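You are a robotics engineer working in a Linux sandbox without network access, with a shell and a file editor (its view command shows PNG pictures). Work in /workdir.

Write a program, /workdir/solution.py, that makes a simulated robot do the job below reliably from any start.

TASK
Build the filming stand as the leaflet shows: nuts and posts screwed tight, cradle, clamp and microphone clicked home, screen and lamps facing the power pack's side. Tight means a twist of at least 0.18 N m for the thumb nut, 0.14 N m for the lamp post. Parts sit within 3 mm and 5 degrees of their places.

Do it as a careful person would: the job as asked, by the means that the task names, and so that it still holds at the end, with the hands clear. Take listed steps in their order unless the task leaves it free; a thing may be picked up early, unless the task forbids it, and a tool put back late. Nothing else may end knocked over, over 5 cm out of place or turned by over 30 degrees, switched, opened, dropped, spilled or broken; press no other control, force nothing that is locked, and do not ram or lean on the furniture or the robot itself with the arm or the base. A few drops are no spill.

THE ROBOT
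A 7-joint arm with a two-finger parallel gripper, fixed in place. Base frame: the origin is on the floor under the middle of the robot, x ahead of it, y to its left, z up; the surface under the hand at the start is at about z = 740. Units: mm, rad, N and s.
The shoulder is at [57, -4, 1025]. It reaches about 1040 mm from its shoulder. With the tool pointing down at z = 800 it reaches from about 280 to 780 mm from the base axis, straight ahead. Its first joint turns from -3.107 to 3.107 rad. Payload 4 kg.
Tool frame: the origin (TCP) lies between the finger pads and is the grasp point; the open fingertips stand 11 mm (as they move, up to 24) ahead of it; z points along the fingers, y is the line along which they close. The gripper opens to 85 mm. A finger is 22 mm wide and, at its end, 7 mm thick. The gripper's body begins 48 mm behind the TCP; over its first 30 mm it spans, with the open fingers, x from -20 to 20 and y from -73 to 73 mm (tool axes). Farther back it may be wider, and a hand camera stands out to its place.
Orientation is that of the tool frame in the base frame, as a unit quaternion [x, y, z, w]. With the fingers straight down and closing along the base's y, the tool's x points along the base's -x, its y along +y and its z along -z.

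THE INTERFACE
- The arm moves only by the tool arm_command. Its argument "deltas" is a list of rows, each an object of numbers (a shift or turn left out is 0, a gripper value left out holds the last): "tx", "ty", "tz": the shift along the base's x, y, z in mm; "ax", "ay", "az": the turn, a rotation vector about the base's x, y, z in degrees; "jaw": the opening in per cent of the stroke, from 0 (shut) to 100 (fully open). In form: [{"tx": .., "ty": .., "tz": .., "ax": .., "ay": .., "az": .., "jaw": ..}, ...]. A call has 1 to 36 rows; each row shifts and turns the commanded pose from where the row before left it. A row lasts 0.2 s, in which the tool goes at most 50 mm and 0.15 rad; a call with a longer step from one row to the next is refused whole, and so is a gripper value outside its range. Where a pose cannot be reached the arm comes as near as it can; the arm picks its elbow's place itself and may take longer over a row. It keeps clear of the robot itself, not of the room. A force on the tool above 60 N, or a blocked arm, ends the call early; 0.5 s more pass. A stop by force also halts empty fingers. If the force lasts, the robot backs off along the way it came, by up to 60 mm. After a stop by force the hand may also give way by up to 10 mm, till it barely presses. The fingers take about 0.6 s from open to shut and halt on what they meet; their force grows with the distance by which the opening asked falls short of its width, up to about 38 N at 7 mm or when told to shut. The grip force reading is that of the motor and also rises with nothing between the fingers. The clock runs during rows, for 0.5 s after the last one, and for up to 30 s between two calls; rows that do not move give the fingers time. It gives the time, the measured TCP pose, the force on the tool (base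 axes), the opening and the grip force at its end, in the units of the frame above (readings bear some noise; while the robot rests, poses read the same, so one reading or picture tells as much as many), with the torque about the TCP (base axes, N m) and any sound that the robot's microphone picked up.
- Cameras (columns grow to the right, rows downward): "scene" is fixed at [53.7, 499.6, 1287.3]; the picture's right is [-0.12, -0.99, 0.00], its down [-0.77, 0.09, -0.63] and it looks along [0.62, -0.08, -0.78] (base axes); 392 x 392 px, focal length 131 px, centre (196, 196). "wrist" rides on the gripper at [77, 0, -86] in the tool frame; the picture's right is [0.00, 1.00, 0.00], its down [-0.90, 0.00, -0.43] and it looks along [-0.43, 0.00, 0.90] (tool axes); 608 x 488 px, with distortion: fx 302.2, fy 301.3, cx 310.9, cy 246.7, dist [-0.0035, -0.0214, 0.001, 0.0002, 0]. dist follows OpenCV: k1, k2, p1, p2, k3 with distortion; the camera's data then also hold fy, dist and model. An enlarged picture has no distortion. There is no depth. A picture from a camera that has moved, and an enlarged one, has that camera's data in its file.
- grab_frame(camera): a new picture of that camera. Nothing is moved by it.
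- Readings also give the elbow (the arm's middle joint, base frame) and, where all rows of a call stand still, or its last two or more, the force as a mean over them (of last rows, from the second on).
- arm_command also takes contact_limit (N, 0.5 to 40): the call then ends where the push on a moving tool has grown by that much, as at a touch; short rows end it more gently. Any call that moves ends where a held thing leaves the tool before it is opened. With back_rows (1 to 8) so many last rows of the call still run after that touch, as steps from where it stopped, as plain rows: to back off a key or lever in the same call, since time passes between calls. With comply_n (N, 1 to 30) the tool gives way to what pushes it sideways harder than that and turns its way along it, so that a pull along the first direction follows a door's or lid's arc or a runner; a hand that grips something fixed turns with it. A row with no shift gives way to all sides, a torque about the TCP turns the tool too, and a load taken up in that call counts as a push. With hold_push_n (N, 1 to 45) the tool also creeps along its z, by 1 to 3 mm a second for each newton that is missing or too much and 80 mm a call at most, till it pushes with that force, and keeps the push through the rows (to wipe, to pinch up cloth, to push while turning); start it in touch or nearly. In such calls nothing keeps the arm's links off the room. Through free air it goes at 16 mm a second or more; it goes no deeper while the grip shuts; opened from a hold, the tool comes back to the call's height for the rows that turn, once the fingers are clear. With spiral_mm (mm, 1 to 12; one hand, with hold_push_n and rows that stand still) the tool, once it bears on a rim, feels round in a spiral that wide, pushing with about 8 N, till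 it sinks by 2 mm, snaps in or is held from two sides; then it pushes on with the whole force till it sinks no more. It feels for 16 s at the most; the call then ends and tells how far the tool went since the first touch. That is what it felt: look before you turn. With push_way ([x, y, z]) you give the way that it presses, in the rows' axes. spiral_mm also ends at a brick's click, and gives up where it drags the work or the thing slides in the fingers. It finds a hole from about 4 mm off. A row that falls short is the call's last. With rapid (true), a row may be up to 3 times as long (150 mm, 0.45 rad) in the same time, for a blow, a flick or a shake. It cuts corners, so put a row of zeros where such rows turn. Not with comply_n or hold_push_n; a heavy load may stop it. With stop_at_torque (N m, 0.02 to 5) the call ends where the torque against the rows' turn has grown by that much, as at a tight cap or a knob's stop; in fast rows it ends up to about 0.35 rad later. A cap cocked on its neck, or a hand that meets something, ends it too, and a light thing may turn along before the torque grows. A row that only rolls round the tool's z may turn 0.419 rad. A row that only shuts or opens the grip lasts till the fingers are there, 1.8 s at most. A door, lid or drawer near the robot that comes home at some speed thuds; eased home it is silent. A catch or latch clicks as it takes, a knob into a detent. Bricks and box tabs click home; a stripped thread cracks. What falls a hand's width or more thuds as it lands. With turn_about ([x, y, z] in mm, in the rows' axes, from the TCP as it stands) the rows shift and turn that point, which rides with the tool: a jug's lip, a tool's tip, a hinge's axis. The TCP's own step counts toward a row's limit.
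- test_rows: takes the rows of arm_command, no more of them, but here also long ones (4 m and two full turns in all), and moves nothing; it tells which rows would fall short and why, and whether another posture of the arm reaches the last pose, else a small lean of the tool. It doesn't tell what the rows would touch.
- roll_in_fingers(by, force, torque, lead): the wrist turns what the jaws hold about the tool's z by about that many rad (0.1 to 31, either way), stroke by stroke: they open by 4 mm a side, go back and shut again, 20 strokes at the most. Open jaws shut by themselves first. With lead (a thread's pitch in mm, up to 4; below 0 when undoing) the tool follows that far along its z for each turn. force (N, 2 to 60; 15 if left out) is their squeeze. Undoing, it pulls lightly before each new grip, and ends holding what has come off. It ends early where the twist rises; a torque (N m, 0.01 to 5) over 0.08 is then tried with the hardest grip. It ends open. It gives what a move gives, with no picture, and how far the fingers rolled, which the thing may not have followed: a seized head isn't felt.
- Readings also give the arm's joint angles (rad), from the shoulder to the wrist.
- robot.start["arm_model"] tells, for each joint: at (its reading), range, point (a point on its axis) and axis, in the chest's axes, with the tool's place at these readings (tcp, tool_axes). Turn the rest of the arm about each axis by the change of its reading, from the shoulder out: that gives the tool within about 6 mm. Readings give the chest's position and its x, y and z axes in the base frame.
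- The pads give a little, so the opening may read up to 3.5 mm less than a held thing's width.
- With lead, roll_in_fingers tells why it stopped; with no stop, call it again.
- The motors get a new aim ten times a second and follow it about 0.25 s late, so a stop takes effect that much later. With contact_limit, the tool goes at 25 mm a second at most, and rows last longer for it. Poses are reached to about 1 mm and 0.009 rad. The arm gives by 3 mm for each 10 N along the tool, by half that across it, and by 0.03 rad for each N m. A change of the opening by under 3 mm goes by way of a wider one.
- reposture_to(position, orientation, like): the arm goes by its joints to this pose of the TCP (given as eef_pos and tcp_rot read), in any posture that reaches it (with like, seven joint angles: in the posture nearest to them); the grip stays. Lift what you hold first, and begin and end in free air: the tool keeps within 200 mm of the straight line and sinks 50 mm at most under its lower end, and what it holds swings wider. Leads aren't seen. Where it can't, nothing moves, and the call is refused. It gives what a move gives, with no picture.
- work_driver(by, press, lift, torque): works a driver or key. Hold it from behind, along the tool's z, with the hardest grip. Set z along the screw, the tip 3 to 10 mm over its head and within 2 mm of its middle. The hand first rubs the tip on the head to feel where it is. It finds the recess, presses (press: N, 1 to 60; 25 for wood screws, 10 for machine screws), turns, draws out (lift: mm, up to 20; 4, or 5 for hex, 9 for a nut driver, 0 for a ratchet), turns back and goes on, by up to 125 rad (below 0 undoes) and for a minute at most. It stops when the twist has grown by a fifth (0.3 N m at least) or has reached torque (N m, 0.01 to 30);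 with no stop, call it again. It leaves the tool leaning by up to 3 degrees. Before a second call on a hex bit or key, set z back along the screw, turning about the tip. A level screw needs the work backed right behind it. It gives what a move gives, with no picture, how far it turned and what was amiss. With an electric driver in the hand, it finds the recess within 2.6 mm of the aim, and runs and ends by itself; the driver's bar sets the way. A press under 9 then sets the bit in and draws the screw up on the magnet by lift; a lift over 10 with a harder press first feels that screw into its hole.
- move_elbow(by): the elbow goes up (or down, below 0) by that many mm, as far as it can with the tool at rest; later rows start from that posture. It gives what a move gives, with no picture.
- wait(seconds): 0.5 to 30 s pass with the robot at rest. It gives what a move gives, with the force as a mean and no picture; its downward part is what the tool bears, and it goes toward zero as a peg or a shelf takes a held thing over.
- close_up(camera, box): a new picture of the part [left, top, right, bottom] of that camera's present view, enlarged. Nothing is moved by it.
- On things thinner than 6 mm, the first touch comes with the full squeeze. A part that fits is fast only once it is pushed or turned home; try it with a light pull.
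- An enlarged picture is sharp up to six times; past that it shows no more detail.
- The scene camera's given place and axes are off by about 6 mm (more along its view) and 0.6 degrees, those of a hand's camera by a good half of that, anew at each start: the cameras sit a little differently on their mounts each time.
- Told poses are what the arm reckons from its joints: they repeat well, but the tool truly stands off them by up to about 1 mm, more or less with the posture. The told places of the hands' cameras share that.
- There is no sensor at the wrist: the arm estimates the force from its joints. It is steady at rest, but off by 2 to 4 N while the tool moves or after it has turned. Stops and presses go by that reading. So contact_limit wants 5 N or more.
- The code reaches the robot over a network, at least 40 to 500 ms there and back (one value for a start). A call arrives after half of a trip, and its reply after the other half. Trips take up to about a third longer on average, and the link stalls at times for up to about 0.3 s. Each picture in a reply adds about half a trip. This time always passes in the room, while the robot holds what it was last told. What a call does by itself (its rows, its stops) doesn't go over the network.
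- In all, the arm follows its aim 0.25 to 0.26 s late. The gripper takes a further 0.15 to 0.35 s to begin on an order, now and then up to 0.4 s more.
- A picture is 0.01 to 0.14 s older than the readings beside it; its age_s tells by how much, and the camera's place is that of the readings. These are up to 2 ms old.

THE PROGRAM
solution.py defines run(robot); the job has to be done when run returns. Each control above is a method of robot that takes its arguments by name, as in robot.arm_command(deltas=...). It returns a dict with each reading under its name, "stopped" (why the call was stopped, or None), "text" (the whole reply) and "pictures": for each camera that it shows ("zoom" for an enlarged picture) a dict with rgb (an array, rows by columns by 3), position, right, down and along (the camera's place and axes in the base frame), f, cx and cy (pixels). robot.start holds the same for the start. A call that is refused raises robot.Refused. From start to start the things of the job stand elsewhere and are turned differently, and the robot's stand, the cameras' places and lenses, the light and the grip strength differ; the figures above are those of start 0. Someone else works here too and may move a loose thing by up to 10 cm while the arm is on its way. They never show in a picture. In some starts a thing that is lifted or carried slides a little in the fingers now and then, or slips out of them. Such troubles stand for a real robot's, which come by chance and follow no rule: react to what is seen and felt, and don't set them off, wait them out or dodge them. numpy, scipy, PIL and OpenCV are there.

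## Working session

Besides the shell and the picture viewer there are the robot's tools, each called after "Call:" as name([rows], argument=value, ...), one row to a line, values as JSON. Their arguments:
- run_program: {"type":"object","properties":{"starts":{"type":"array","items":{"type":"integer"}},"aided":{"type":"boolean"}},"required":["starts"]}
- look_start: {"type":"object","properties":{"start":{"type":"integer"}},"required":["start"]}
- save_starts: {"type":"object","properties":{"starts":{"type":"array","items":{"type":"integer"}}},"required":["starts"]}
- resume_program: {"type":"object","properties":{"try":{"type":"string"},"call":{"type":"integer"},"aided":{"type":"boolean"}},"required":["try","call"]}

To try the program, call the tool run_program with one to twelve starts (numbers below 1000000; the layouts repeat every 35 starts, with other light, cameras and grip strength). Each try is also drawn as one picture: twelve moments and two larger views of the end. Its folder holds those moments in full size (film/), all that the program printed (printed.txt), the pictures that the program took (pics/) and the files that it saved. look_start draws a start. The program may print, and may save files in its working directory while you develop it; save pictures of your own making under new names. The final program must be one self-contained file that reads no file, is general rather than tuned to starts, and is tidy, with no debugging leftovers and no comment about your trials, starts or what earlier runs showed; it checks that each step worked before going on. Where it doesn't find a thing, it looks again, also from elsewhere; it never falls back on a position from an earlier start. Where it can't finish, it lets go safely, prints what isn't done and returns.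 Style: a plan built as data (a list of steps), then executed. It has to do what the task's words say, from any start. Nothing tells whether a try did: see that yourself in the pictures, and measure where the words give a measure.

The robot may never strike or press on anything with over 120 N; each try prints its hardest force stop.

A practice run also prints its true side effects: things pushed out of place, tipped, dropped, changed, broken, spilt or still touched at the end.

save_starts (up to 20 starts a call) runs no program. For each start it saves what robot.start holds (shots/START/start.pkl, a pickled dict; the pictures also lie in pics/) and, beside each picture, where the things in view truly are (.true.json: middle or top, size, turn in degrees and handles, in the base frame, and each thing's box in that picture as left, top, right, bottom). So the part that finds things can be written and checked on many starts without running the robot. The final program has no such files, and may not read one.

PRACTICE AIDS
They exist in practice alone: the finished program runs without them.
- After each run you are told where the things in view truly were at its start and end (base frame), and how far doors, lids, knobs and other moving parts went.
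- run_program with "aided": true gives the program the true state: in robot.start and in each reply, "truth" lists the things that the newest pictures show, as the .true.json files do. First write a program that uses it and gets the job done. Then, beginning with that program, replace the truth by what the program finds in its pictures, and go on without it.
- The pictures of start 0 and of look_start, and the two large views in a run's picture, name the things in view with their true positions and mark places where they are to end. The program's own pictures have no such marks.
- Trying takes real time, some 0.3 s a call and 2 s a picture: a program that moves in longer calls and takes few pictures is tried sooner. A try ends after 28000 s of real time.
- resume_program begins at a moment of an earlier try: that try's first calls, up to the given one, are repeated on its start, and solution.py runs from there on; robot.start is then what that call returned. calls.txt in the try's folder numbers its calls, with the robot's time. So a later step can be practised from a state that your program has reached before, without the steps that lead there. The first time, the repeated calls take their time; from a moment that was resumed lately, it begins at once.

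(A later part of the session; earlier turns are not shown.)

```bash
cd /workdir && cat src/g_plan.py && cat dev/build.py
```

```text
# ---------------------------------------------------------------- the leaflet's steps

SIDES = (("left", -1), ("right", 1))
PLAN = [
    Step("remote", "remote", "foot", (55, -36, 14), 5),
    Step("power pack", "power pack", "foot", (-30, -36, 14), 6),
    *[Step(f"{side} spacer", "spacer", "foot", (94 * sign, 28, 14), 58, locked=True) for side, sign in SIDES],
    Step("cross bar", "cross bar", "foot", (0, 28, 49), 23, locked=True),
    *[Step(f"{side} thumb nut", "thumb nut", "foot", (94 * sign, 28, 57), 15, thread=7.5, twist=0.18)
      for side, sign in SIDES],
    *[Step(f"{side} lamp post", "lamp post", "cross bar", (148 * sign, 0, 8), 9, thread=3.7, twist=0.14)
      for side, sign in SIDES],
    Step("cradle", "cradle", "cross bar", (0, 0, 8), 7, click=True),
    *[Step(f"{side} lamp", "lamp", f"{side} lamp post", (0, 0, 45), 11) for side, _ in SIDES],
    *[Step(f"{side} filter", "filter", f"{side} lamp", (0, -15.2, 4), 44, tippy=True) for side, _ in SIDES],
    Step("phone", "phone", "cradle", (0, 0, 5), 40, locked=True),
    Step("clamp", "clamp", "cradle", (0, 0, 62), 8, click=True),
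    Step("microphone", "microphone", "clamp", (0, 0, 15), 9, click=True),
    Step("windscreen", "windscreen", "microphone", (0, 0, 22), 18),
]


def run(robot):
    robot = Spy(robot)  #dev
    builder = Builder(robot, PLAN)
    try:
        if not restore(builder):  #dev
            builder.arm.unfold()  #dedent
            builder.find_foot()  #dedent
            builder.survey()  #dedent
        builder.build()
    except Trouble as trouble:
        print(f"Not done: {', '.join(step.name for step in builder.undone)} ({trouble})")
    with suppress(Trouble):
        builder.withdraw()
"""build.py final | dev [RUN CALL] [extra.py]"""
import glob,sys,pickle,base64,re
src=''.join(open(f).read() for f in sorted(glob.glob('/workdir/src/*.py')))
if sys.argv[1]=='final':
    out=[]
    for l in src.split('\n'):
        if l.endswith('#dev'): continue
        if l.endswith('#dedent'): l=l[4:-len('  #dedent')]
        out.append(l)
    src='\n'.join(out)
else:
    src+=open('/workdir/dev/hooks.py').read(); a=sys.argv[2:]
    extra=[x for x in a if x.endswith('.py')]; a=[x for x in a if x not in extra]
    if a:
        st=pickle.load(open(f'/workdir/runs/{a[0]}/states.pkl','rb'))[int(a[1])]
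        src+=f'_STATE=_pk.loads(_b64.b64decode({base64.b64encode(pickle.dumps(st))!r}))\n'
    for e in extra: src+=open(e).read()
compile(src,'s','exec'); open('/workdir/solution.py','w').write(src)
```

```bash
cd /workdir && cat src/a_geometry.py src/b_models.py
```

```text
"""Builds the filming stand of the leaflet with a one-armed robot and its wrist camera.

Every thing is known as a small solid model. Its pose is found by laying the model's
outline on the edges in the pictures. PLAN lists the leaflet's steps; run() works it off.
Lengths are in mm and angles in degrees; a pose is a 4 x 4 matrix.
"""
from collections import Counter
from contextlib import suppress
from copy import copy
from dataclasses import dataclass, field
from functools import cached_property
from itertools import islice, product

import cv2
import numpy as np
from numpy.lib.stride_tricks import sliding_window_view
from scipy import sparse
from scipy.spatial import ConvexHull
from scipy.spatial.distance import cdist
from scipy.spatial.transform import Rotation


# ---------------------------------------------------------------- poses

UP = np.array([0.0, 0.0, 1.0])


def shift(x=0.0, y=0.0, z=0.0):
    pose = np.eye(4)
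    pose[:3, 3] = x, y, z
    return pose


def turn(x=0.0, y=0.0, z=0.0):
    """The pose that turns by this rotation vector."""
    pose = np.eye(4)
    pose[:3, :3] = cv2.Rodrigues(np.radians([x, y, z]).astype(float))[0]
    return pose


def inverse(pose):
    back = np.eye(4)
    back[:3, :3] = pose[:3, :3].T
    back[:3, 3] = -pose[:3, 3] @ pose[:3, :3]
    return back


def carry(pose, points):
    """Points given in the pose's own frame, in the outer frame."""
    return np.asarray(points, float) @ pose[:3, :3].T + pose[:3, 3]


def rotation_vector(pose):
    return Rotation.from_matrix(pose[:3, :3]).as_rotvec(degrees=True)


def difference(pose, origin):
    """Shift and rotation vector, in the outer axes, that lead from origin to pose."""
    return np.r_[pose[:3, 3] - origin[:3, 3], rotation_vector(pose @ inverse(origin))]


def heading(vector):
    return float(np.degrees(np.arctan2(vector[1], vector[0])))


def wrapped(angle, period=360.0):
    return (angle + period / 2) % period - period / 2


def angle_between(a, b):
    return float(np.degrees(np.arctan2(np.linalg.norm(np.cross(a, b)), np.dot(a, b))))


def turn_onto(a, b):
    """The least turn that brings the direction a onto b."""
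    axis = np.cross(a, b)
    return turn(*(axis / length(axis) if length(axis) > 1e-9 else np.array([1.0, 0, 0])) * angle_between(a, b))


def length(vector):
    return float(np.linalg.norm(vector))


def thinned(rows, count):
    """At most count of the rows, evenly spread."""
    return rows if len(rows) <= count else rows[((np.arange(count) + 0.5) * len(rows) / count).astype(int)]


# ---------------------------------------------------------------- solid models

class Solid:
    """A convex piece of a thing. A mark (a hole or a print) is a flat piece on a surface."""

    def __init__(self, corners, colour=None, mark=False, drawn=True):
        self.corners = np.asarray(corners, float)
        self.colour, self.mark, self.drawn = colour, mark, drawn
        hull = ConvexHull(self.corners)
        self.planes = hull.equations[np.unique(hull.equations.round(4), axis=0, return_index=True)[1]]
        self.triangles = self.corners[hull.simplices]
        self.normals = hull.equations[:, :3]
        self.edges = [(*self.corners[np.delete(hull.simplices[i], k)], self.normals[i], self.normals[j])
                      for i, neighbours in enumerate(hull.neighbors) for k, j in enumerate(neighbours)
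                      if drawn and j > i and self.normals[i] @ self.normals[j] < 0.9999]

    def moved(self, pose):
        return Solid(carry(pose, self.corners), self.colour, self.mark, self.drawn)

    def hides(self, points, eye):
        """Which of the points lie behind or within this piece, seen from the eye."""
        height = points @ self.planes[:, :3].T + self.planes[:, 3] + 0.03
        rise = (eye - points) @ self.planes[:, :3].T
        crossing = -height / np.where(np.abs(rise) < 1e-9, 1e-9, rise)
        enters = np.where(rise <= -1e-9, crossing, 0).max(axis=1)
        leaves = np.where(rise > -1e-9, crossing, 1).min(axis=1)
        return np.maximum(enters, 0) < leaves


class Shape:
    """A thing's pieces, with sample points on their edges and on their faces."""

    def __init__(self, solids, spacing):
        self.solids = solids
        corners = np.vstack([s.corners for s in solids])
        self.corners = corners[ConvexHull(corners).vertices]
        self.low, self.high = corners.min(axis=0), corners.max(axis=0)
        self.middle = (self.low + self.high) / 2
        self.radius = np.linalg.norm(corners - self.middle, axis=1).max()
        self._sample_edges(spacing)
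        self._sample_faces()
        self.skin = np.vstack([corners, self.points, self.spots, *[s.corners.mean(axis=0) for s in solids]])

    def _sample_edges(self, spacing):
        rows = []
        for solid in self.solids:
            for a, b, one, other in solid.edges:
                span = length(b - a)
                if span < 0.3:
                    continue
                count = max(1, round(span / spacing))
                rows += [np.r_[a + (b - a) * (i + 0.5) / count, (b - a) / count, one, other] for i in range(count)]
        self.points, self.strokes, self.one_side, self.other_side = np.split(np.array(rows), 4, axis=1)
        self.sharp = (self.one_side * self.other_side).sum(axis=1) < 0.8

    def _sample_faces(self, count=500):
        solids = [s for s in self.solids if s.colour] or self.solids
        triangles = np.vstack([s.triangles for s in solids])
        areas = np.linalg.norm(np.cross(triangles[:, 1] - triangles[:, 0], triangles[:, 2] - triangles[:, 0]), axis=1)
        chosen = np.searchsorted(np.cumsum(areas) / areas.sum(), (np.arange(count) + 0.5) / count)
        shares = np.random.default_rng(0).dirichlet([1, 1, 1], count)
        self.spots = (triangles[chosen] * shares[:, :, None]).sum(axis=1)
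        self.spot_normals = np.vstack([s.normals for s in solids])[chosen]
        self.spot_colours = np.array([s.colour for s in solids for _ in s.normals])[chosen]

    def hides(self, points, eye):
        hidden = np.zeros(len(points), bool)
        for solid in self.solids:
            hidden[~hidden] = solid.hides(points[~hidden], eye)
        return hidden

    def outline(self, eye):
        """Points and strokes of the edges that are seen from the eye."""
        sight = eye - self.points
        one = (sight * self.one_side).sum(axis=1) > 0
        other = (sight * self.other_side).sum(axis=1) > 0
        drawn = np.flatnonzero((one != other) | (one & self.sharp))
        drawn = drawn[~self.hides(self.points[drawn], eye)]
        return self.points[drawn], self.strokes[drawn]

    def surface(self, eye):
        """Points and colours of the faces that are seen from the eye."""
        facing = np.flatnonzero(((eye - self.spots) * self.spot_normals).sum(axis=1) > 0)
        facing = facing[~self.hides(self.spots[facing], eye)]
        return self.spots[facing], self.spot_colours[facing]

    def distance(self, points):
        """About how far the points are from the thing; never more than they truly are."""
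        return np.min([(points @ s.planes[:, :3].T + s.planes[:, 3]).max(axis=1)
                       for s in self.solids if not s.mark], axis=0)


def box(xs, ys, zs, colour=None):
    return Solid([(x, y, z) for x in xs for y in ys for z in zs], colour)


def slab(long, wide, corner, zs, colour=None):
    """A box about the z axis with rounded upright edges."""
    arc = np.radians(np.linspace(0, 90, 5))
    return Solid([(sx * (long / 2 - corner * (1 - np.cos(a))), sy * (wide / 2 - corner * (1 - np.sin(a))), z)
                  for sx in (-1, 1) for sy in (-1, 1) for a in arc for z in zs], colour)


def lathe(profile, colour=None, at=(0.0, 0.0), sides=24, mark=False):
    """An upright round piece with this list of (radius, height)."""
    angles = np.arange(sides) * 2 * np.pi / sides
    return Solid([(at[0] + r * np.cos(a), at[1] + r * np.sin(a), z) for r, z in profile for a in angles], colour, mark)


def disc(radius, z, colour=None, at=(0.0, 0.0), sides=24):
    return lathe([(radius, z - 0.1), (radius, z + 0.1)], colour, at, sides, mark=True)


def lid(long, wide, z, colour):
    return Solid(box((-long / 2, long / 2), (-wide / 2, wide / 2), (z - 0.1, z + 0.1)).corners, colour, drawn=False)


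def mirrored(solids, axis=0):
    """The pieces together with their mirror images."""
    flip = np.eye(4)
    flip[axis, axis] = -1
    return list(solids) + [s.moved(flip) for s in solids]



# ---------------------------------------------------------------- the things
# A thing's origin lies in the middle of the face that it finally rests on; its front is at -y.

FOOT = Shape([slab(229.8, 129.8, 12, (0, 14), "plain"),
              *mirrored([lathe([(3.8, 14), (3.8, 70.7), (2.8, 71.7)], at=(94, 28))]),
              *[s.moved(shift(-30, -36)) for s in mirrored([*mirrored([box((15, 43.5), (15.7, 18.5), (14, 19.6))], 1),
                                                           box((40.7, 43.5), (-18.5, 18.5), (14, 19.6))])],
              lathe([(18.4, 14), (18.4, 18.8)], at=(55, -36)), disc(15.7, 18.8, at=(55, -36))], 3.0)
REMOTE = Shape([lathe([(14.9, 0), (14.9, 14.8)], "yellow"), disc(6.6, 14.8, "metal")], 1.5)
PACK = Shape([slab(79.8, 29.8, 5, (0, 23.9), "teal"), box((-19, 19), (-3, 3), (23.8, 24))], 2.0)
SPACER = Shape([lathe([(10.95, 0), (10.95, 34.8)], "grey"), disc(4.6, 34.8, "dark"), disc(4.6, 0, "dark")], 1.5)
BAR = Shape([slab(326, 30, 8, (0, 7.8), "red"),
             *mirrored([lathe([(2.9, 8), (2.9, 16), (2.0, 17)], at=(148, 0)),
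                        *[disc(radius, z, at=(x, 0)) for radius, x in ((4.5, 94), (4.15, 40)) for z in (0, 7.8)]])], 3.0)
NUT = Shape([lathe([(13.9, 5), (13.9, 14.9)], "yellow", sides=12), lathe([(7.8, 0), (7.8, 5)]),
             disc(4.25, 14.9, "dark", sides=12), disc(4.7, 0)], 1.5)
POST = Shape([lathe([(11.45, 0), (11.45, 44.6)], "dark", sides=12), lathe([(4, 44.6), (4, 53), (2.45, 55.5)]),
              disc(3.6, 0)], 1.5)
CRADLE = Shape([slab(138, 22, 4, (0, 5), "dark"),
                *mirrored([box((61, 65.3), (-8.6, 8.6), (5, 45), "dark"),
                           *mirrored([box((55, 65.3), (4.6, 8.6), (5, 45), "dark")], 1),
                           lathe([(2.7, -7), (3.7, -5.5), (3.7, 0)], at=(40, 0), sides=12)])], 2.0)
LAMP = Shape([slab(56, 26, 3, (0, 47.8), "grey"), box((-28, 28), (-19.6, -13), (0, 4)),
              *mirrored([box((25.6, 28), (-17, -13.4), (4, 42.3)), box((22, 28), (-19.6, -17), (4, 42.3))]),
              disc(4.3, 0)], 1.5)
PHONE = Shape([piece.moved(shift(z=28.4) @ turn(x=90)) for piece in (
    slab(119.8, 56.8, 6.5, (-4, 4), "any"), box((-2.8, 0.8), (-12, 14), (4, 4.1)), box((53.5, 55.1), (-7, 8), (4, 4.1)),
    *[lathe([(5.4, -4.5), (5.4, -4.4)], at=(x, 15.4)) for x in (-34.2, -48.2)])], 2.0)
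FILTER = Shape([box((-24.8, 24.8), (-1.15, 1.15), (0, 43), "wood"),
                box((-10.8, 10.8), (-1.15, 1.15), (42, 58.2), "wood")], 1.5)
CLAMP = Shape([slab(49.8, 17.4, 2, (0, 4.5), "dark"), *mirrored([box((-24, 24), (4.4, 8.7), (-8, 0), "dark")], 1),
               lathe([(7.7, 4.5), (7.7, 15)], "yellow"), disc(5.5, 15, "dark")], 1.5)
MICROPHONE = Shape([lathe([(9.4, 0), (9.4, 22)], "any"), lathe([(8, 22), (8, 36), (5.55, 40)], "grey"),
                    lathe([(2.7, -9), (3.8, -7.5), (3.8, 0)])], 1.5)
WINDSCREEN = Shape([lathe([(14.9, 0), (14.9, 23.8), (7.7, 31.2)], "blue"), disc(8.4, 0)], 1.5)

BAR_REST = Shape([slab(200, 50, 3, (0, 3), "dark"), *mirrored([box((57, 63), (-25, 25), (3, 11), "dark")])], 3.0)
CRADLE_BLOCK = Shape([slab(175, 50, 4, (0, 12), "wood"), lid(170, 26, 12, "any")], 2.5)
PHONE_BLOCK = Shape([slab(150, 50, 3, (0, 6), "wood"), box((-67.2, 67.2), (-10.2, 10.2), (6, 20), "wood"),
                     box((-62, 62), (-5.3, 5.3), (19.9, 20.1))], 2.5)
FILTER_BLOCK = Shape([slab(160, 50, 3, (0, 6), "wood"),
                      *mirrored([box((10.6, 73.4), (-7, 7), (6, 20), "wood"), box((15.6, 68.4), (-2.1, 2.1), (19.9, 20.1))])], 2.5)
PUCK = Shape([lathe([(19.95, 0), (19.95, 13.9)], "wood")], 1.5)
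BAR_ROOM = Shape([box((-185, 185), (0, 52), (0, 150))], 20.0)
LEAFLET = Shape([box((-210, 210), (0, 297), (0, 1)).moved(shift(z=4) @ turn(x=60.5))], 8.0)

# A finger, from the middle of its pad's tip, and the rest of the hand, in the tool's frame.
PAD = Shape([box((-11, 11), (0, 1.45), (-36.8, 0)), box((-11, 11), (1.45, 6.5), (-36.8, 0))], 1.5)
LINKS = Shape([box((-7.5, 7.5), (6.6, 13), (-42, -6)), box((-19.5, 19.5), (1.6, 14), (-62, -38)),
               Solid([(x, y, z) for x in (-14, 14) for y, z in ((12, -40), (32, -43), (34, -60), (12, -60))])], 4.0)
FINGER = Shape(PAD.solids + LINKS.solids, 4.0)
PALM = Shape([box((-20, 20), (-72, 72), (-100, -50)), lathe([(38, -100), (46, -140), (46, -330)], sides=12),
              box((62, 98), (-14, 14), (-120, -80)), box((-56, -30), (-17, 17), (-122, -76)),
              box((30, 82), (-46, 46), (-170, -135))], 8.0)


def fingertip(opening):
    """How far the fingertips stand ahead of the TCP; they swing on an arc."""
    return np.sqrt(57.15 ** 2 - (opening / 2 - 5.5) ** 2) - 32.4


def finger_poses(opening):
    return [turn(z=side) @ shift(0, opening / 2, fingertip(opening)) for side in (0, 180)]


@dataclass(eq=False)
class Grip:
    """The fingers close on this point of a part, along one of these ways, their tips depth beyond it.

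    A grip that costs MAKESHIFT is good for moving the part, but not for fitting it.
    """
    point: tuple
    depth: float
    width: float
    ways: list
    cost: float = 0.0


@dataclass(eq=False)
class Kind:
    """A sort of thing. After a turn by period about its z it is the same again (0: it is round).

    leash: how far from the job's things it is looked for; phones that are not the job's lie farther out.
    """
    name: str
    shape: Shape
    period: float
    grips: tuple = ()
    count: int = 1
    two_faced: bool = False
    threaded: bool = False
    leash: float = np.inf

    @property
    def twins(self):
        return [turn(z=angle) for angle in range(0, 360, self.period or 15)]

    def alike(self, poses, pose, angle):
        """Whether it is turned the same in the poses as in that one, within the angle."""
        along_x, _, along_z = np.moveaxis((poses[..., :3, :3] * pose[:3, :3]).sum(axis=-2), -1, 0)
        along_x = {360: along_x, 180: np.abs(along_x)}.get(self.period, 1)
        return np.minimum(along_x, along_z) > np.cos(np.radians(angle))

    def is_near(self, pose, other, distance):
        return length(carry(pose, self.shape.middle) - carry(other, self.shape.middle)) < distance

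    @property
    def can_stand(self):
        return self.stances[0][2, 2] > 0.9

    @cached_property
    def stances(self):
        """The poses in which it can rest on the level z = 0."""
        corners, centre = self.shape.corners, self.shape.spots.mean(axis=0)
        planes = ConvexHull(corners).equations
        depths = -(planes[:, :3] @ centre + planes[:, 3])
        sides = [turn(z=90 + angle)[:3, 0] for angle in range(0, max(self.period, 1), 90)]
        found = []
        for way in (-UP, *sides, UP):
            face = np.argmax(planes[:, :3] @ way / depths)
            pose = shift(z=-planes[face, 3]) @ turn_onto(planes[face, :3], -UP)
            placed = carry(pose, corners)
            sole = cv2.minAreaRect(placed[placed[:, 2] < 0.3, :2].astype(np.float32))[1]
            if min(sole) > 0.12 * depths[face] and max(sole) > 0.4 * depths[face]:
                found.append(pose)
        return found


ALL_ROUND, ON_FLATS, LENGTHWISE, CROSSWISE = ([turn(z=angle)[:3, 0] for angle in range(first, 360, step)]
                                              for first, step in ((0, 15), (15, 30), (0, 180), (90, 180)))
ENDWISE = [UP, -UP]
MAKESHIFT = 40


def makeshift(depth, width, ways, *points):
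    return [Grip(point, depth, width, ways, MAKESHIFT) for point in points]


KINDS = {kind.name: kind for kind in [
    Kind("foot", FOOT, 360),
    Kind("leaflet", LEAFLET, 360),
    Kind("bar rest", BAR_REST, 180),
    Kind("cradle block", CRADLE_BLOCK, 180),
    Kind("phone block", PHONE_BLOCK, 180),
    Kind("filter block", FILTER_BLOCK, 180),
    Kind("microphone block", PUCK, 0),
    Kind("remote", REMOTE, 0, (Grip((0, 0, 11), 3.5, 30, ALL_ROUND), *makeshift(7, 14.8, ENDWISE, (0, 0, 7.4)))),
    Kind("power pack", PACK, 180, (Grip((0, 0, 17), 8, 30, CROSSWISE), *makeshift(6, 79.8, LENGTHWISE, (0, 0, 12)),
                                   *makeshift(6, 30, CROSSWISE, (-25, 0, 12), (25, 0, 12)),
                                   *makeshift(6, 24, ENDWISE, (0, 0, 12)))),
    Kind("spacer", SPACER, 0, (Grip((0, 0, 25), 10, 22, ALL_ROUND), *makeshift(6, 22, ALL_ROUND, (0, 0, 8)),
                               *makeshift(6, 34.8, ENDWISE, (0, 0, 17.4))), 2),
    Kind("cross bar", BAR, 180, (Grip((0, 0, 4), 7, 30, CROSSWISE), *makeshift(7, 30, CROSSWISE, (-28, 0, 4), (28, 0, 4)))),
    Kind("thumb nut", NUT, 30, (Grip((0, 0, 10), 6, 27, ON_FLATS), *makeshift(6, 14.9, ENDWISE, (0, 0, 7.45))), 2, threaded=True),
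    Kind("lamp post", POST, 30, (Grip((0, 0, 33), 11, 22.2, ON_FLATS), *makeshift(6, 22.2, ON_FLATS, (0, 0, 10))), 2, threaded=True),
    Kind("cradle", CRADLE, 180, (Grip((0, 0, 2.5), 1.7, 22, CROSSWISE),
                                 *makeshift(8, 10.3, LENGTHWISE, (-60.15, 0, 28), (60.15, 0, 28)),
                                 *makeshift(4, 22, CROSSWISE, (-28, 0, 2.5), (28, 0, 2.5)),
                                 *makeshift(6, 5, ENDWISE, (0, 0, 2.5)))),
    Kind("lamp", LAMP, 360, (Grip((0, 0, 36), 10, 56, LENGTHWISE), Grip((0, 0, 36), 10, 26.4, CROSSWISE, 12),
                             *makeshift(6, 56, LENGTHWISE, (0, 0, 14)), *makeshift(6, 47.8, ENDWISE, (0, 0, 23.9))), 2, True),
    Kind("phone", PHONE, 360, (*[Grip((x, 0, 44), 11, 8, CROSSWISE, abs(x) / 2) for x in (0, -24, 24, -36, 36)],
                               *makeshift(8, 8, CROSSWISE, (-44, 0, 42), (44, 0, 42), (-44, 0, 14), (44, 0, 14)),
                               *makeshift(6, 56.8, ENDWISE, (0, 0, 28.4), (-38, 0, 28.4), (38, 0, 28.4))), 1, True, leash=55),
    Kind("filter", FILTER, 180, (Grip((0, 0, 52), 5.5, 2.3, CROSSWISE), Grip((0, 0, 51), 5.5, 21.6, LENGTHWISE, 30),
                                 *makeshift(5, 49.6, LENGTHWISE, (0, 0, 10), (0, 0, 32)),
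                                 *makeshift(5, 58.2, ENDWISE, (0, 0, 29.1))), 2, True),
    Kind("clamp", CLAMP, 180, (Grip((0, 0, 0), 5, 17.4, CROSSWISE), Grip((0, 0, 2), 5, 49.8, LENGTHWISE, 20),
                               *makeshift(6, 23, ENDWISE, (0, 0, 3.5)))),
    Kind("microphone", MICROPHONE, 0, (Grip((0, 0, 14), 8, 18.8, ALL_ROUND), *makeshift(6, 49, ENDWISE, (0, 0, 15.5)))),
    Kind("windscreen", WINDSCREEN, 0, (Grip((0, 0, 15), 8, 30, ALL_ROUND), *makeshift(8, 31.2, ENDWISE, (0, 0, 15.6)))),
]}


@dataclass(eq=False)
class Group:
    """What is looked for as one, from afar: things at their poses above a point of the table.

    sheen: pieces that stand for how the light shows on them.
    """
    members: tuple
    period: float
    unseen: tuple = ()
    sheen: tuple = ()

    @property
    def lowest(self):
        return (self.unseen + self.members)[0][0]

    @cached_property
    def shape(self):
        spacing = max(1.5, max(KINDS[name].shape.radius for name, _ in self.members) / 35)
        solids = [solid.moved(pose) for name, pose in self.members for solid in KINDS[name].shape.solids]
        return Shape([*solids, *self.sheen], spacing)


def alone(name, *sheen):
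    return Group(((name, shift(z=-KINDS[name].shape.low[2])),), KINDS[name].period, sheen=sheen)


FIXTURES = [Group((("cross bar", shift(z=11)),), 180, (("bar rest", shift()),)),
            Group((("phone block", shift()), ("phone", shift(z=6))), 360),
            Group((("filter block", shift()), ("filter", shift(-42, 0, 6)), ("filter", shift(42, 0, 6))), 180),
            Group((("microphone block", shift()), ("microphone", shift(z=14))), 0),
            alone("cradle block")]
SINGLES = [*map(alone, ("remote", "power pack", "spacer", "thumb nut", "lamp post", "clamp", "windscreen")),
           alone("lamp", lid(55, 25, 47.8, "white"))]
```

```bash
cd /workdir && cat src/c_vision.py
```

```text
# ---------------------------------------------------------------- pictures

CAMERA_IN_TOOL = shift(76.8, 0, -86.7) @ turn(y=-25.5) @ turn(z=90)


class Mount:
    """How the wrist camera truly sits, against its told pose."""

    def __init__(self):
        self.pose = np.eye(4)


def camera_pose(picture):
    pose = shift(*picture["position"])
    pose[:3, :3] = Rotation.from_matrix(np.c_[picture["right"], picture["down"], picture["along"]]).as_matrix()
    return pose


def table_colour(rgb):
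    """The colour of the picture's light, greyish ground."""
    pixels = rgb[::4, ::4].reshape(-1, 3) + 1
    richness = np.ptp(pixels, axis=1) / pixels.max(axis=1)
    pixels = pixels[richness <= max(0.3, np.percentile(richness, 20))]
    value = pixels.mean(axis=1)
    return np.median(pixels[value > 0.6 * np.percentile(value, 90)], axis=0)


def brush(size):
    return cv2.getStructuringElement(cv2.MORPH_ELLIPSE, (size, size))


class View:
    """An enlarged (hence undistorted) picture of the wrist camera."""

    def __init__(self, picture, mount, opening):
        self.rgb = picture["rgb"]
        self.size = np.array(self.rgb.shape[1::-1])
        self.focal = picture["f"]
        self.centre = np.array([picture["cx"], picture["cy"]]) - 0.5
        self.told = camera_pose(picture)
        self.tool = self.told @ inverse(CAMERA_IN_TOOL)
        self.mount = mount
        self.fingers = [(FINGER, self.tool @ pose) for pose in finger_poses(opening)]
        self.tone = np.log(cv2.GaussianBlur(self.rgb.astype(np.float32), (0, 0), 0.8) + 20)
        self.grain = float(np.median(np.abs(self.tone[:, 2:] - self.tone[:, :-2]))) / 2

    @property
    def pose(self):
        return self.told @ self.mount.pose

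    @cached_property
    def colours(self):
        """For each colour's name, where the picture shows it."""
        plain = cv2.GaussianBlur(self.rgb.astype(np.float32), (0, 0), 1.2)
        hue, richness, value = cv2.split(cv2.cvtColor(plain / table_colour(plain), cv2.COLOR_RGB2HSV))

        def tint(low, high, least):
            return ((hue - low) % 360 < high - low) & (richness > least) & (value > 0.2)

        masks = {"red": tint(-20, 18, 0.3), "wood": tint(16, 40, 0.17), "yellow": tint(36, 66, 0.15) | (value > 1.5),
                 "teal": tint(160, 200, 0.12), "blue": tint(205, 245, 0.2), "white": (richness < 0.13) & (value > 1.15),
                 "grey": (richness < 0.3) & (value > 0.28), "metal": (richness < 0.4) | (value < 0.72),
                 "dark": value < 0.72, "plain": richness < 0.3, "any": value >= 0}
        return {name: mask.astype(np.uint8) for name, mask in masks.items()}

    @cached_property
    def ridges(self):
        """How clear an edge there is at each pixel (0 to 255), for each of eight directions."""
        dx, dy = (cv2.Sobel(self.tone, cv2.CV_32F, *order) / 8 for order in ((1, 0), (0, 1)))
        lean = [cv2.GaussianBlur(part.mean(axis=2), (0, 0), 1.0) for part in (dy * dy - dx * dx, -2 * dx * dy)]
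        power, direction = np.hypot(*lean), np.degrees(np.arctan2(lean[1], lean[0])) / 2
        clear = 255 * power / (power + (0.012 + 1.5 * self.grain) ** 2)
        return [(clear * (np.abs(wrapped(direction - 22.5 * i, 180)) < 20)).astype(np.uint8) for i in range(8)]

    def widened(self, size, weights=1):
        """The ridges, made to reach over this many pixels."""
        return np.array([cv2.blur(cv2.dilate(ridge * weights, brush(size)), (size, size)) for ridge in self.ridges])

    def eye(self, frame):
        return carry(inverse(frame), self.pose[:3, 3])

    def project(self, points):
        """Pixels and depths of points in the base frame."""
        local = carry(inverse(self.pose), points)
        depth = np.maximum(local[..., 2], 1.0)
        return local[..., :2] / depth[..., None] * self.focal + self.centre, depth

    def project_strokes(self, pose, points, strokes):
        """The strokes of an outline in pixels, as complex numbers."""
        return (self.project(carry(pose, points + strokes))[0] - self.project(carry(pose, points))[0]) @ [1, 1j]

    def ground(self, pixels, z):
        """Where the rays through these pixels meet the level z."""
        pose = self.pose
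        rays = np.c_[(pixels - self.centre) / self.focal, np.ones(len(pixels))] @ pose[:3, :3].T
        return pose[:3, 3] + rays * ((z - pose[2, 3]) / np.minimum(rays[:, 2:], -1e-3))

    def shows(self, points, screens=()):
        """Which points are in the picture and not behind one of the screens, (shape, pose) each."""
        pixels, _ = self.project(points)
        seen = ((pixels > 2) & (pixels < self.size - 3)).all(axis=-1)
        for shape, pose in screens:
            seen[seen] = ~shape.hides(carry(inverse(pose), points[seen]), self.eye(pose))
        return seen

    def look_up(self, image, points, unseen, *layers):
        """The image's values where the points show."""
        pixels = self.project(points)[0].round().astype(int)
        kept = np.clip(pixels, 0, self.size - 1)
        return np.where((kept == pixels).all(axis=-1), image[(*layers, kept[..., 1], kept[..., 0])], unseen)

    def sample(self, image, pixels):
        flat = pixels.reshape(len(pixels), -1, 2).astype(np.float32)
        found = cv2.remap(image, flat, None, cv2.INTER_LINEAR, borderMode=cv2.BORDER_REPLICATE)
        return found.reshape(pixels.shape[:-1] + image.shape[2:])


class Trace:
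    """A model's outline in one view, with the picture's edges within reach (mm) across it."""

    def __init__(self, view, shape, pose, reach, screens=()):
        points, strokes = shape.outline(view.eye(pose))
        points, strokes = carry(pose, points), strokes @ pose[:3, :3].T
        seen = view.shows(points, screens)
        self.share = seen.mean() if len(seen) else 0.0
        self.points = points[seen]
        if not seen.any():
            return
        self.pixels, depth = view.project(self.points)
        along = view.project(self.points + strokes[seen])[0] - self.pixels
        self.weights = np.linalg.norm(along, axis=1) + 1e-6
        along /= self.weights[:, None]
        across = along[:, ::-1] * [-1, 1]
        self.scale = view.focal / np.median(depth)
        self.lengths = self.weights / self.scale
        self.weights /= self.weights.mean()
        slant = -((self.pixels - view.centre) * across).sum(axis=1) / view.focal
        self.slopes = np.c_[across, slant] @ view.pose[:3, :3].T * (view.focal / depth)[:, None]
        self._find_edges(view, along, across, int(reach * self.scale) + 4)

    def _find_edges(self, view, along, across, span):
        steps = np.arange(-span - 2.0, span + 3)
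        grid = (self.pixels[:, None, None] + across[:, None, None] * steps[None, :, None, None]
                + along[:, None, None] * np.array([-2.0, 0, 2])[None, None, :, None])
        tone = view.sample(view.tone, grid)
        profile = tone.mean(axis=2)
        slope = np.sqrt((((profile[:, 2:] - profile[:, :-2]) / 2) ** 2).mean(axis=2))
        skew = np.sqrt((((tone[:, 2:-2, 2] - tone[:, 2:-2, 0]) / 4) ** 2).mean(axis=2))
        before, here, after = slope[:, :-2], slope[:, 1:-1], slope[:, 2:]
        peak = (here > before) & (here >= after)
        self.offsets = steps[2:-2] + peak * (after - before) / np.maximum(4 * here - 2 * before - 2 * after, 1e-9)
        clear = np.maximum(here - 1.2 * skew - 1.2 * view.grain, 0) ** 2
        self.strengths = peak * clear / (clear + (0.008 + view.grain) ** 2)
        self.contrasts = np.minimum(here / 0.1, 1) ** 0.5

    def pull(self, moved, blur):
        """For each point, how far (pixels) the edges near it are, and how much that counts."""
        misses = self.offsets - moved[:, None]
        near = self.strengths * self.contrasts * np.exp(-0.5 * (misses / blur) ** 2)
        total = near.sum(axis=1) + 1e-9
        return (near * misses).sum(axis=1) / total, self.weights * total / (total + 0.25)

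    def hits(self):
        """For each point, how well an edge lies on it, from 0 to 1."""
        slack = 0.7 + 0.35 * self.scale
        return (self.strengths * np.exp(-0.5 * (self.offsets / slack) ** 2)).max(axis=1)


def leverage(trace, frame):
    """How far the outline moves across itself (pixels) for shifts and turns in the frame's axes."""
    slopes = trace.slopes @ frame[:3, :3]
    return np.c_[slopes, np.radians(np.cross(carry(inverse(frame), trace.points), slopes))]


def nudge(change):
    return shift(*change[:3]) @ turn(*change[3:])


def solve(terms, spread, strayed, blur):
    """The change that lays the traces on their edges; terms are (trace, leverage) each.

    spread tells how uncertain each unknown was, strayed how far it has been changed so far.
    """
    stiffness = 1 / np.maximum(spread, 1e-4) ** 2
    change = np.zeros(len(spread))
    for _ in range(4):
        matrix, vector = np.diag(stiffness), -stiffness * (strayed + change)
        for trace, lever in terms:
            width = max(blur * trace.scale, 0.8)
            misses, weights = trace.pull(lever @ change, width)
            weighted = lever.T * weights / (width ** 2 * max(3.0, len(weights) / 60))
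            matrix += weighted @ lever
            vector += weighted @ misses
        change += np.linalg.solve(matrix, vector)
    return change


def blurs(reach):
    """Ever narrower widths (mm) in which an edge draws the outline."""
    return [b for b in (5.0, 3.2, 2.0, 1.3, 0.8, 0.5) if b <= reach * 0.7] + [0.35, 0.3]


def fit(shape, pose, views, spread, reach=3.0, screens=(), frame=None):
    """Refines a pose. spread: how far it may be off, as shifts and turns in the frame's axes."""
    frame = pose if frame is None else frame
    within = inverse(frame) @ pose
    strayed = np.zeros(6)
    for blur in blurs(reach):
        traces = [Trace(v, shape, frame @ within, 3 * blur, [*v.fingers, *screens]) for v in views]
        change = solve([(t, leverage(t, frame)) for t in traces if t.share], np.array(spread, float), strayed, blur)
        strayed += change
        frame = frame @ nudge(change)
    return frame @ within


def edge_match(shape, pose, view, screens=()):
    """The share of the outline that lies on edges, and the share of it that is in view."""
    trace = Trace(view, shape, pose, 0.8, [*view.fingers, *screens])
    return (float(np.average(trace.hits(), weights=trace.weights)) if trace.share else 0.0), trace.share


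def colour_match(shape, pose, view, screens=()):
    """The share of the shape's faces that has the right colour in the view."""
    spots, colours = shape.surface(view.eye(pose))
    seen = view.shows(carry(pose, spots), [*view.fingers, *screens])
    columns, rows = view.project(carry(pose, spots[seen]))[0].round().astype(int).T
    names, counts = np.unique(colours[seen], return_counts=True)
    agreed = [view.colours[name][rows, columns][colours[seen] == name].mean() for name in names]
    return float(np.average(agreed, weights=np.sqrt(counts))) if agreed else 0.0


def likeness(shape, pose, views, screens=()):
    """How well the views show the shape in this pose, from 0 to 1, by its edges and its colours."""
    scores, weights = [0.0], [0.03]
    for view in views:
        edges, share = edge_match(shape, pose, view, screens)
        scores.append(edges * colour_match(shape, pose, view, screens))
        weights.append(share ** 2)
    return float(np.average(scores, weights=weights))


def direction_of(strokes):
    """Which of a view's eight directions the projected strokes have."""
    return np.round(np.angle(strokes) * 8 / np.pi).astype(int) % 8


def search_step(shape):
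    return float(np.clip(shape.radius / 14, 3, 10))


def candidates(shape, stance, period, view, middle, radius, count):
    """Rough poses, within radius of middle, in which the view may show the shape.

    stance gives its tilt and height; after a turn by period about the vertical it looks the same.
    """
    step = search_step(shape)
    ticks = np.arange(-radius, radius + step, step)
    places = np.stack(np.meshgrid(ticks, ticks, [0.0]), axis=-1).reshape(-1, 3)
    places = places[np.linalg.norm(places, axis=1) < radius + step] + [middle[0], middle[1], 0]
    places = places[view.shows(places + stance[:3, 3])]
    if not len(places):
        return []
    size = int(0.5 * step * view.focal / np.median(view.project(places + stance[:3, 3])[1])) * 2 + 1
    ridges = view.widened(size)
    colours = {name: cv2.dilate(view.colours[name], brush(size)) for name in set(shape.spot_colours)}
    found = []
    for yaw in np.linspace(0, period, int(np.radians(period) * shape.radius / (1.6 * step)) + 1, endpoint=False):
        pose = turn(z=yaw) @ stance
        spots, names = shape.surface(carry(inverse(pose), [0, 0, 5000]))
        left, agreed = places, np.ones(len(places))
        for name in sorted(set(names), key=lambda n: colours[n].mean()):
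            some = carry(pose, thinned(spots[names == name], 14))
            hopeful = view.look_up(colours[name], left[:, None] + thinned(some, 3), 0.7).mean(axis=1) > 0.4
            left, agreed = left[hopeful], agreed[hopeful]
            agreed = agreed * view.look_up(colours[name], left[:, None] + some, 0.7).mean(axis=1)
            left, agreed = left[agreed > 0.6], agreed[agreed > 0.6]
        tiles = (left[:, :2] // (25 * step)) @ [1000, 1]
        for tile in np.unique(tiles):
            here = left[tiles == tile]
            typical = shift(*here.mean(axis=0)) @ pose
            points, strokes = (thinned(a, 70) for a in shape.outline(view.eye(typical)))
            along = view.project_strokes(typical, points, strokes)
            edges = view.look_up(ridges, here[:, None] + carry(pose, points), 70, direction_of(along))
            scores = np.average(edges, axis=1, weights=np.abs(along)) * agreed[tiles == tile]
            found.append((scores.max(), shift(*here[scores.argmax()]) @ pose))
    best = []
    for _, pose in sorted(found, key=lambda item: -item[0])[:60]:
        if all(length(pose[:3, 3] - other[:3, 3]) > 4 * step or length(difference(pose, other)[3:]) > 40 for other in best):
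            best.append(pose)
    return best[:count]


def settle(shape, pose, views, reach, screens=(), slide=None, rise=0.0, tilt=0.0, spin=None):
    """Refines the pose of a thing that may be off by about reach; it rises and tilts only as far as is told."""
    slide = reach if slide is None else slide
    spin = np.degrees(reach / shape.radius) if spin is None else spin
    return fit(shape, pose, views, (slide, slide, rise, tilt, tilt, spin), reach, screens, shift(*pose[:3, 3]))


def spot_leaflet(views, foot):
    """The length of the leaflet's outline that lies on edges, and its pose; no single view holds it whole."""
    places = carry(foot, np.stack(np.meshgrid(range(-320, 321, 8), range(96, 441, 8), [0]), axis=-1).reshape(-1, 3))
    points, strokes = (thinned(rows, 80) for rows in LEAFLET.outline(500 * UP))
    ridges = [view.widened(9) for view in views]

    def likeliest(yaw):
        pose, scores = turn(z=heading(foot[:3, 0]) + yaw), 0
        for view, image in zip(views, ridges):
            if view.shows(places).mean() > 0.1:
                along = view.project_strokes(shift(*places.mean(axis=0)) @ pose, points, strokes)
                scores += view.look_up(image, places[:, None] + carry(pose, points), 90, direction_of(along)).mean(axis=1)
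        return settle(LEAFLET, shift(*places[np.argmax(scores)]) @ pose, views, 8)

    def support(pose):
        traces = [Trace(view, LEAFLET, pose, 0.8, view.fingers) for view in views]
        return sum((trace.hits() - 0.3) @ trace.lengths for trace in traces if trace.share)

    return max(((support(pose), pose) for pose in map(likeliest, range(-21, 22, 3))), key=lambda item: item[0])


class Sieve:
    """A part's looks from all sides, as masks on a coarse grid: it finds the part at any slant."""
    TILE = 14

    def __init__(self, kind, views, middle, known):
        self.kind, self.shape, self.views = kind, kind.shape, views
        self.step = float(np.clip(self.shape.radius / 12, 1.7, max(4, self.shape.radius / 20)))
        self.half = int(1.2 * self.shape.radius / self.step) + 1
        self.names = np.unique(self.shape.spot_colours)
        self.fresh = {view: unexplained(view, known) for view in views}
        self.layers = {view: self._layers(view, middle) for view in views}
        self._make_masks(max(np.mean([length(view.pose[:3, 3] - middle) for view in views]), 2 * self.shape.radius))

    def _layers(self, view, middle):
        """Widened pictures of the fresh edges in each direction, and of the part's colours."""
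        size = int(0.7 * self.step * view.focal / length(view.pose[:3, 3] - middle)) * 2 + 1
        edges = view.widened(size, self.fresh[view]) / 255
        return np.array([*(edges - 0.5 * np.roll(edges, 4, axis=0) - 0.2),
                         *[cv2.dilate(view.colours[name], brush(size)) for name in self.names]], np.float32)

    def _make_masks(self, distance):
        shape, size = self.shape, 2 * self.half + 1
        spins = np.linspace(0, 2 * np.pi, 3 * self.half, endpoint=False)[:, None]
        self.slants, edges, colours = [], [], []

        def flat(points):
            x, y, z = carry(facing, points).T
            return (x + 1j * y) * distance / (distance + z) / self.step

        def masks(points, layers, weights):
            cells = (points * np.exp(1j * spins)).round() + self.half * (1 + 1j)
            weights, rows, columns = np.broadcast_arrays(weights, np.arange(len(spins))[:, None],
                                                         ((layers * size + cells.imag) * size + cells.real).astype(int))
            return sparse.csr_matrix((weights.ravel(), (rows.ravel(), columns.ravel())),
                                     (len(spins), (8 + len(self.names)) * size ** 2), np.float32)

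        for side in sides_of(self.kind.period):
            facing, eye = turn_onto(side, -UP) @ shift(*-shape.middle), shape.middle + distance * side
            points, strokes = shape.outline(eye)
            along = flat(points + strokes) - flat(points)
            some = thinned(along, 70)
            edges.append(masks(flat(thinned(points, 70)), direction_of(some * np.exp(1j * spins)),
                               np.abs(some) / np.abs(some).sum() * np.sqrt(np.abs(along).sum())))
            spots, names = (thinned(rows, 20) for rows in shape.surface(eye))
            colours.append(masks(flat(spots), 8 + np.searchsorted(self.names, names), 1 / max(len(spots), 1)))
            self.slants += [turn(z=spin) @ facing for spin in np.degrees(spins[:, 0])]
        self.edges, self.colours, self.slants = sparse.vstack(edges), sparse.vstack(colours), np.array(self.slants)

    def glimpses(self, view, middle, radius):
        """Scores and rough poses, of unsure distance, in which this view may show the part."""
        ticks = np.arange(-radius, radius + 1, self.TILE * self.step)
        cells = (np.arange(2 * self.half + self.TILE) - self.half - (self.TILE - 1) / 2) * self.step
        grid = np.stack(np.meshgrid(cells, cells, [0.0]), axis=-1)[:, :, 0]
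        found = []
        for aside in np.stack(np.meshgrid(ticks - ticks.mean(), ticks - ticks.mean(), [0.0]), axis=-1).reshape(-1, 3):
            pose, place = view.pose, middle + aside
            frame = shift(*place) @ turn_onto(pose[:3, 2], place - pose[:3, 3]) @ shift(*-pose[:3, 3]) @ pose
            inside = view.shows(carry(frame, grid))
            if length(aside) > radius + self.TILE * self.step / 2 or not inside[self.half:-self.half, self.half:-self.half].any():
                continue
            pixels = view.project(carry(frame, grid))[0]
            patch = np.array([view.sample(layer, pixels) * inside for layer in self.layers[view]])
            if (patch[:8].max(axis=0) > 0.2).sum() < 3 * self.half or patch[8:].max() < 1:
                continue
            windows = sliding_window_view(patch, (self.TILE, self.TILE), axis=(1, 2)).reshape(-1, self.TILE ** 2)
            scores = (self.edges @ windows) * (self.colours @ windows)
            best = scores.max(axis=1)
            for _ in range(8):
                i = best.argmax()
                row, column = divmod(scores[i].argmax(), self.TILE)
                found.append((best[i], frame @ shift(*grid[self.half + row, self.half + column]) @ self.slants[i]))
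                best[self.kind.alike(self.slants, self.slants[i], 28)] = -np.inf
        return sorted(found, key=lambda item: -item[0])[:100]

    def ranged(self, score, pose, view, level):
        """The pose shifted along this view's line of sight to where the other views show the part best, with a score."""
        shape, sight = self.shape, view.pose[:3, 3] - carry(pose, self.shape.middle)
        shares = np.arange(-0.11, 0.11, min(self.step, 4) / length(sight))
        moves = np.outer(shares, sight)
        sunk = level - 5 - carry(pose, shape.corners)[:, 2].min() - moves[:, 2]
        scores = score / 10 - np.abs(shares) / 3 - np.maximum(sunk, 0) / 10
        for other in self.views:
            if other is not view:
                (points, strokes), (spots, names) = shape.outline(other.eye(pose)), shape.surface(other.eye(pose))
                along, layers = other.project_strokes(pose, points, strokes), self.layers[other]
                edges = other.look_up(layers, carry(pose, points) + moves[:, None], 0, direction_of(along))
                colours = other.look_up(layers, carry(pose, spots) + moves[:, None], 0, 8 + np.searchsorted(self.names, names))
                scores += np.average(edges, axis=1, weights=np.abs(along)) * colours.sum(axis=1) / max(len(spots), 1)
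        return scores.max(), shift(*moves[scores.argmax()]) @ pose

    def evidence(self, pose, screens):
        """How much fresh edge the part in this pose accounts for, where its colours agree."""
        total = 0.0
        for view in self.views:
            trace = Trace(view, self.shape, pose, 0.8, [*view.fingers, *screens])
            if trace.share:
                hits = trace.hits() * view.sample(self.fresh[view], trace.pixels)
                crowding = np.exp(-0.5 * (cdist(trace.pixels, trace.pixels) / trace.scale) ** 2) @ trace.lengths / 2.5
                total += (hits / np.maximum(crowding, 1) - 0.2) @ trace.lengths * colour_match(self.shape, pose, view, screens)
        return total / len(self.views) / (2 * np.pi * self.shape.radius)


def sides_of(period, spacing=15):
    """Directions, evenly spread, from which a thing with this period looks different."""
    return [(turn(z=around) @ turn(y=down))[:3, 2] for down in np.arange(spacing / 2, 180, spacing)
            for around in np.linspace(0, period, max(1, int(period * np.sin(np.radians(down)) / spacing)), endpoint=False)]


def unexplained(view, bodies):
    """For each pixel, how far an edge there is news, given that the view shows these bodies."""
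    fresh = np.ones(view.rgb.shape[:2], np.float32)
    for shape, pose in bodies:
        points, strokes = shape.outline(view.eye(pose))
        seen = view.shows(carry(pose, points))
        ends, depths = view.project(carry(pose, points[seen, None] + strokes[seen, None] * [[-0.5], [0.5]]))
        if seen.any():
            cv2.polylines(fresh, ends.round().astype(np.int32), False, 0.3, int(2 + 1.5 * view.focal / depths.mean()))
        if shape is LEAFLET:
            pixels, depths = view.project(carry(pose, shape.skin))
            if (depths > 60).sum() > 2:
                cv2.fillConvexPoly(fresh, cv2.convexHull(pixels[depths > 60].astype(np.int32)), 0.3)
    return fresh


def red_strips(view, level):
    """Middles of the red patches that, at this level, have about the cross bar's size; the likeliest first."""
    red, green, blue = cv2.split(view.rgb.astype(np.float32) + 4)
    found = []
    for ratio in (1.5, 2.0, 2.6):
        mask = (red > ratio * np.maximum(green, blue)) & (green - blue < 0.22 * (red - blue))
        _, labels, sizes, _ = cv2.connectedComponentsWithStats(mask.astype(np.uint8))
        for label in np.flatnonzero(sizes[1:, cv2.CC_STAT_AREA] >= 20) + 1:
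            points = view.ground(np.argwhere(labels == label)[:, ::-1], level)
            middle, sides, _ = cv2.minAreaRect(points[:, :2].astype(np.float32))
            miss = np.abs(np.sort(sides)[::-1] - (BAR.high - BAR.low)[:2]) @ [1 / 60, 1 / 15]
            found.append((miss, np.array([*middle, level])))
    return [middle for miss, middle in sorted(found, key=lambda item: item[0]) if miss < 3]


def calibrate(mount, sightings, reach):
    """Refines the mount and the poses together; sightings are (shape, pose, views, spread, screens) each."""
    poses = [pose for _, pose, *_ in sightings]
    spread = np.r_[np.hstack([s[3] for s in sightings]), 4, 4, 4, 0.5, 0.5, 0.5]
    strayed = np.zeros(len(spread))
    for blur in blurs(reach) + [0.2]:
        terms = []
        for i, (shape, _, views, _, screens) in enumerate(sightings):
            for view in views:
                trace = Trace(view, shape, poses[i], 3 * blur, screens or view.fingers)
                if trace.share:
                    lever = np.zeros((len(trace.points), len(spread)))
                    lever[:, 6 * i:6 * i + 6] = leverage(trace, poses[i])
                    lever[:, -6:] = -leverage(trace, view.pose)
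                    terms.append((trace, lever))
        change = solve(terms, spread, strayed, blur)
        strayed += change
        poses = [pose @ nudge(change[6 * i:6 * i + 6]) for i, pose in enumerate(poses)]
        mount.pose = mount.pose @ nudge(change[-6:])
    return poses
```

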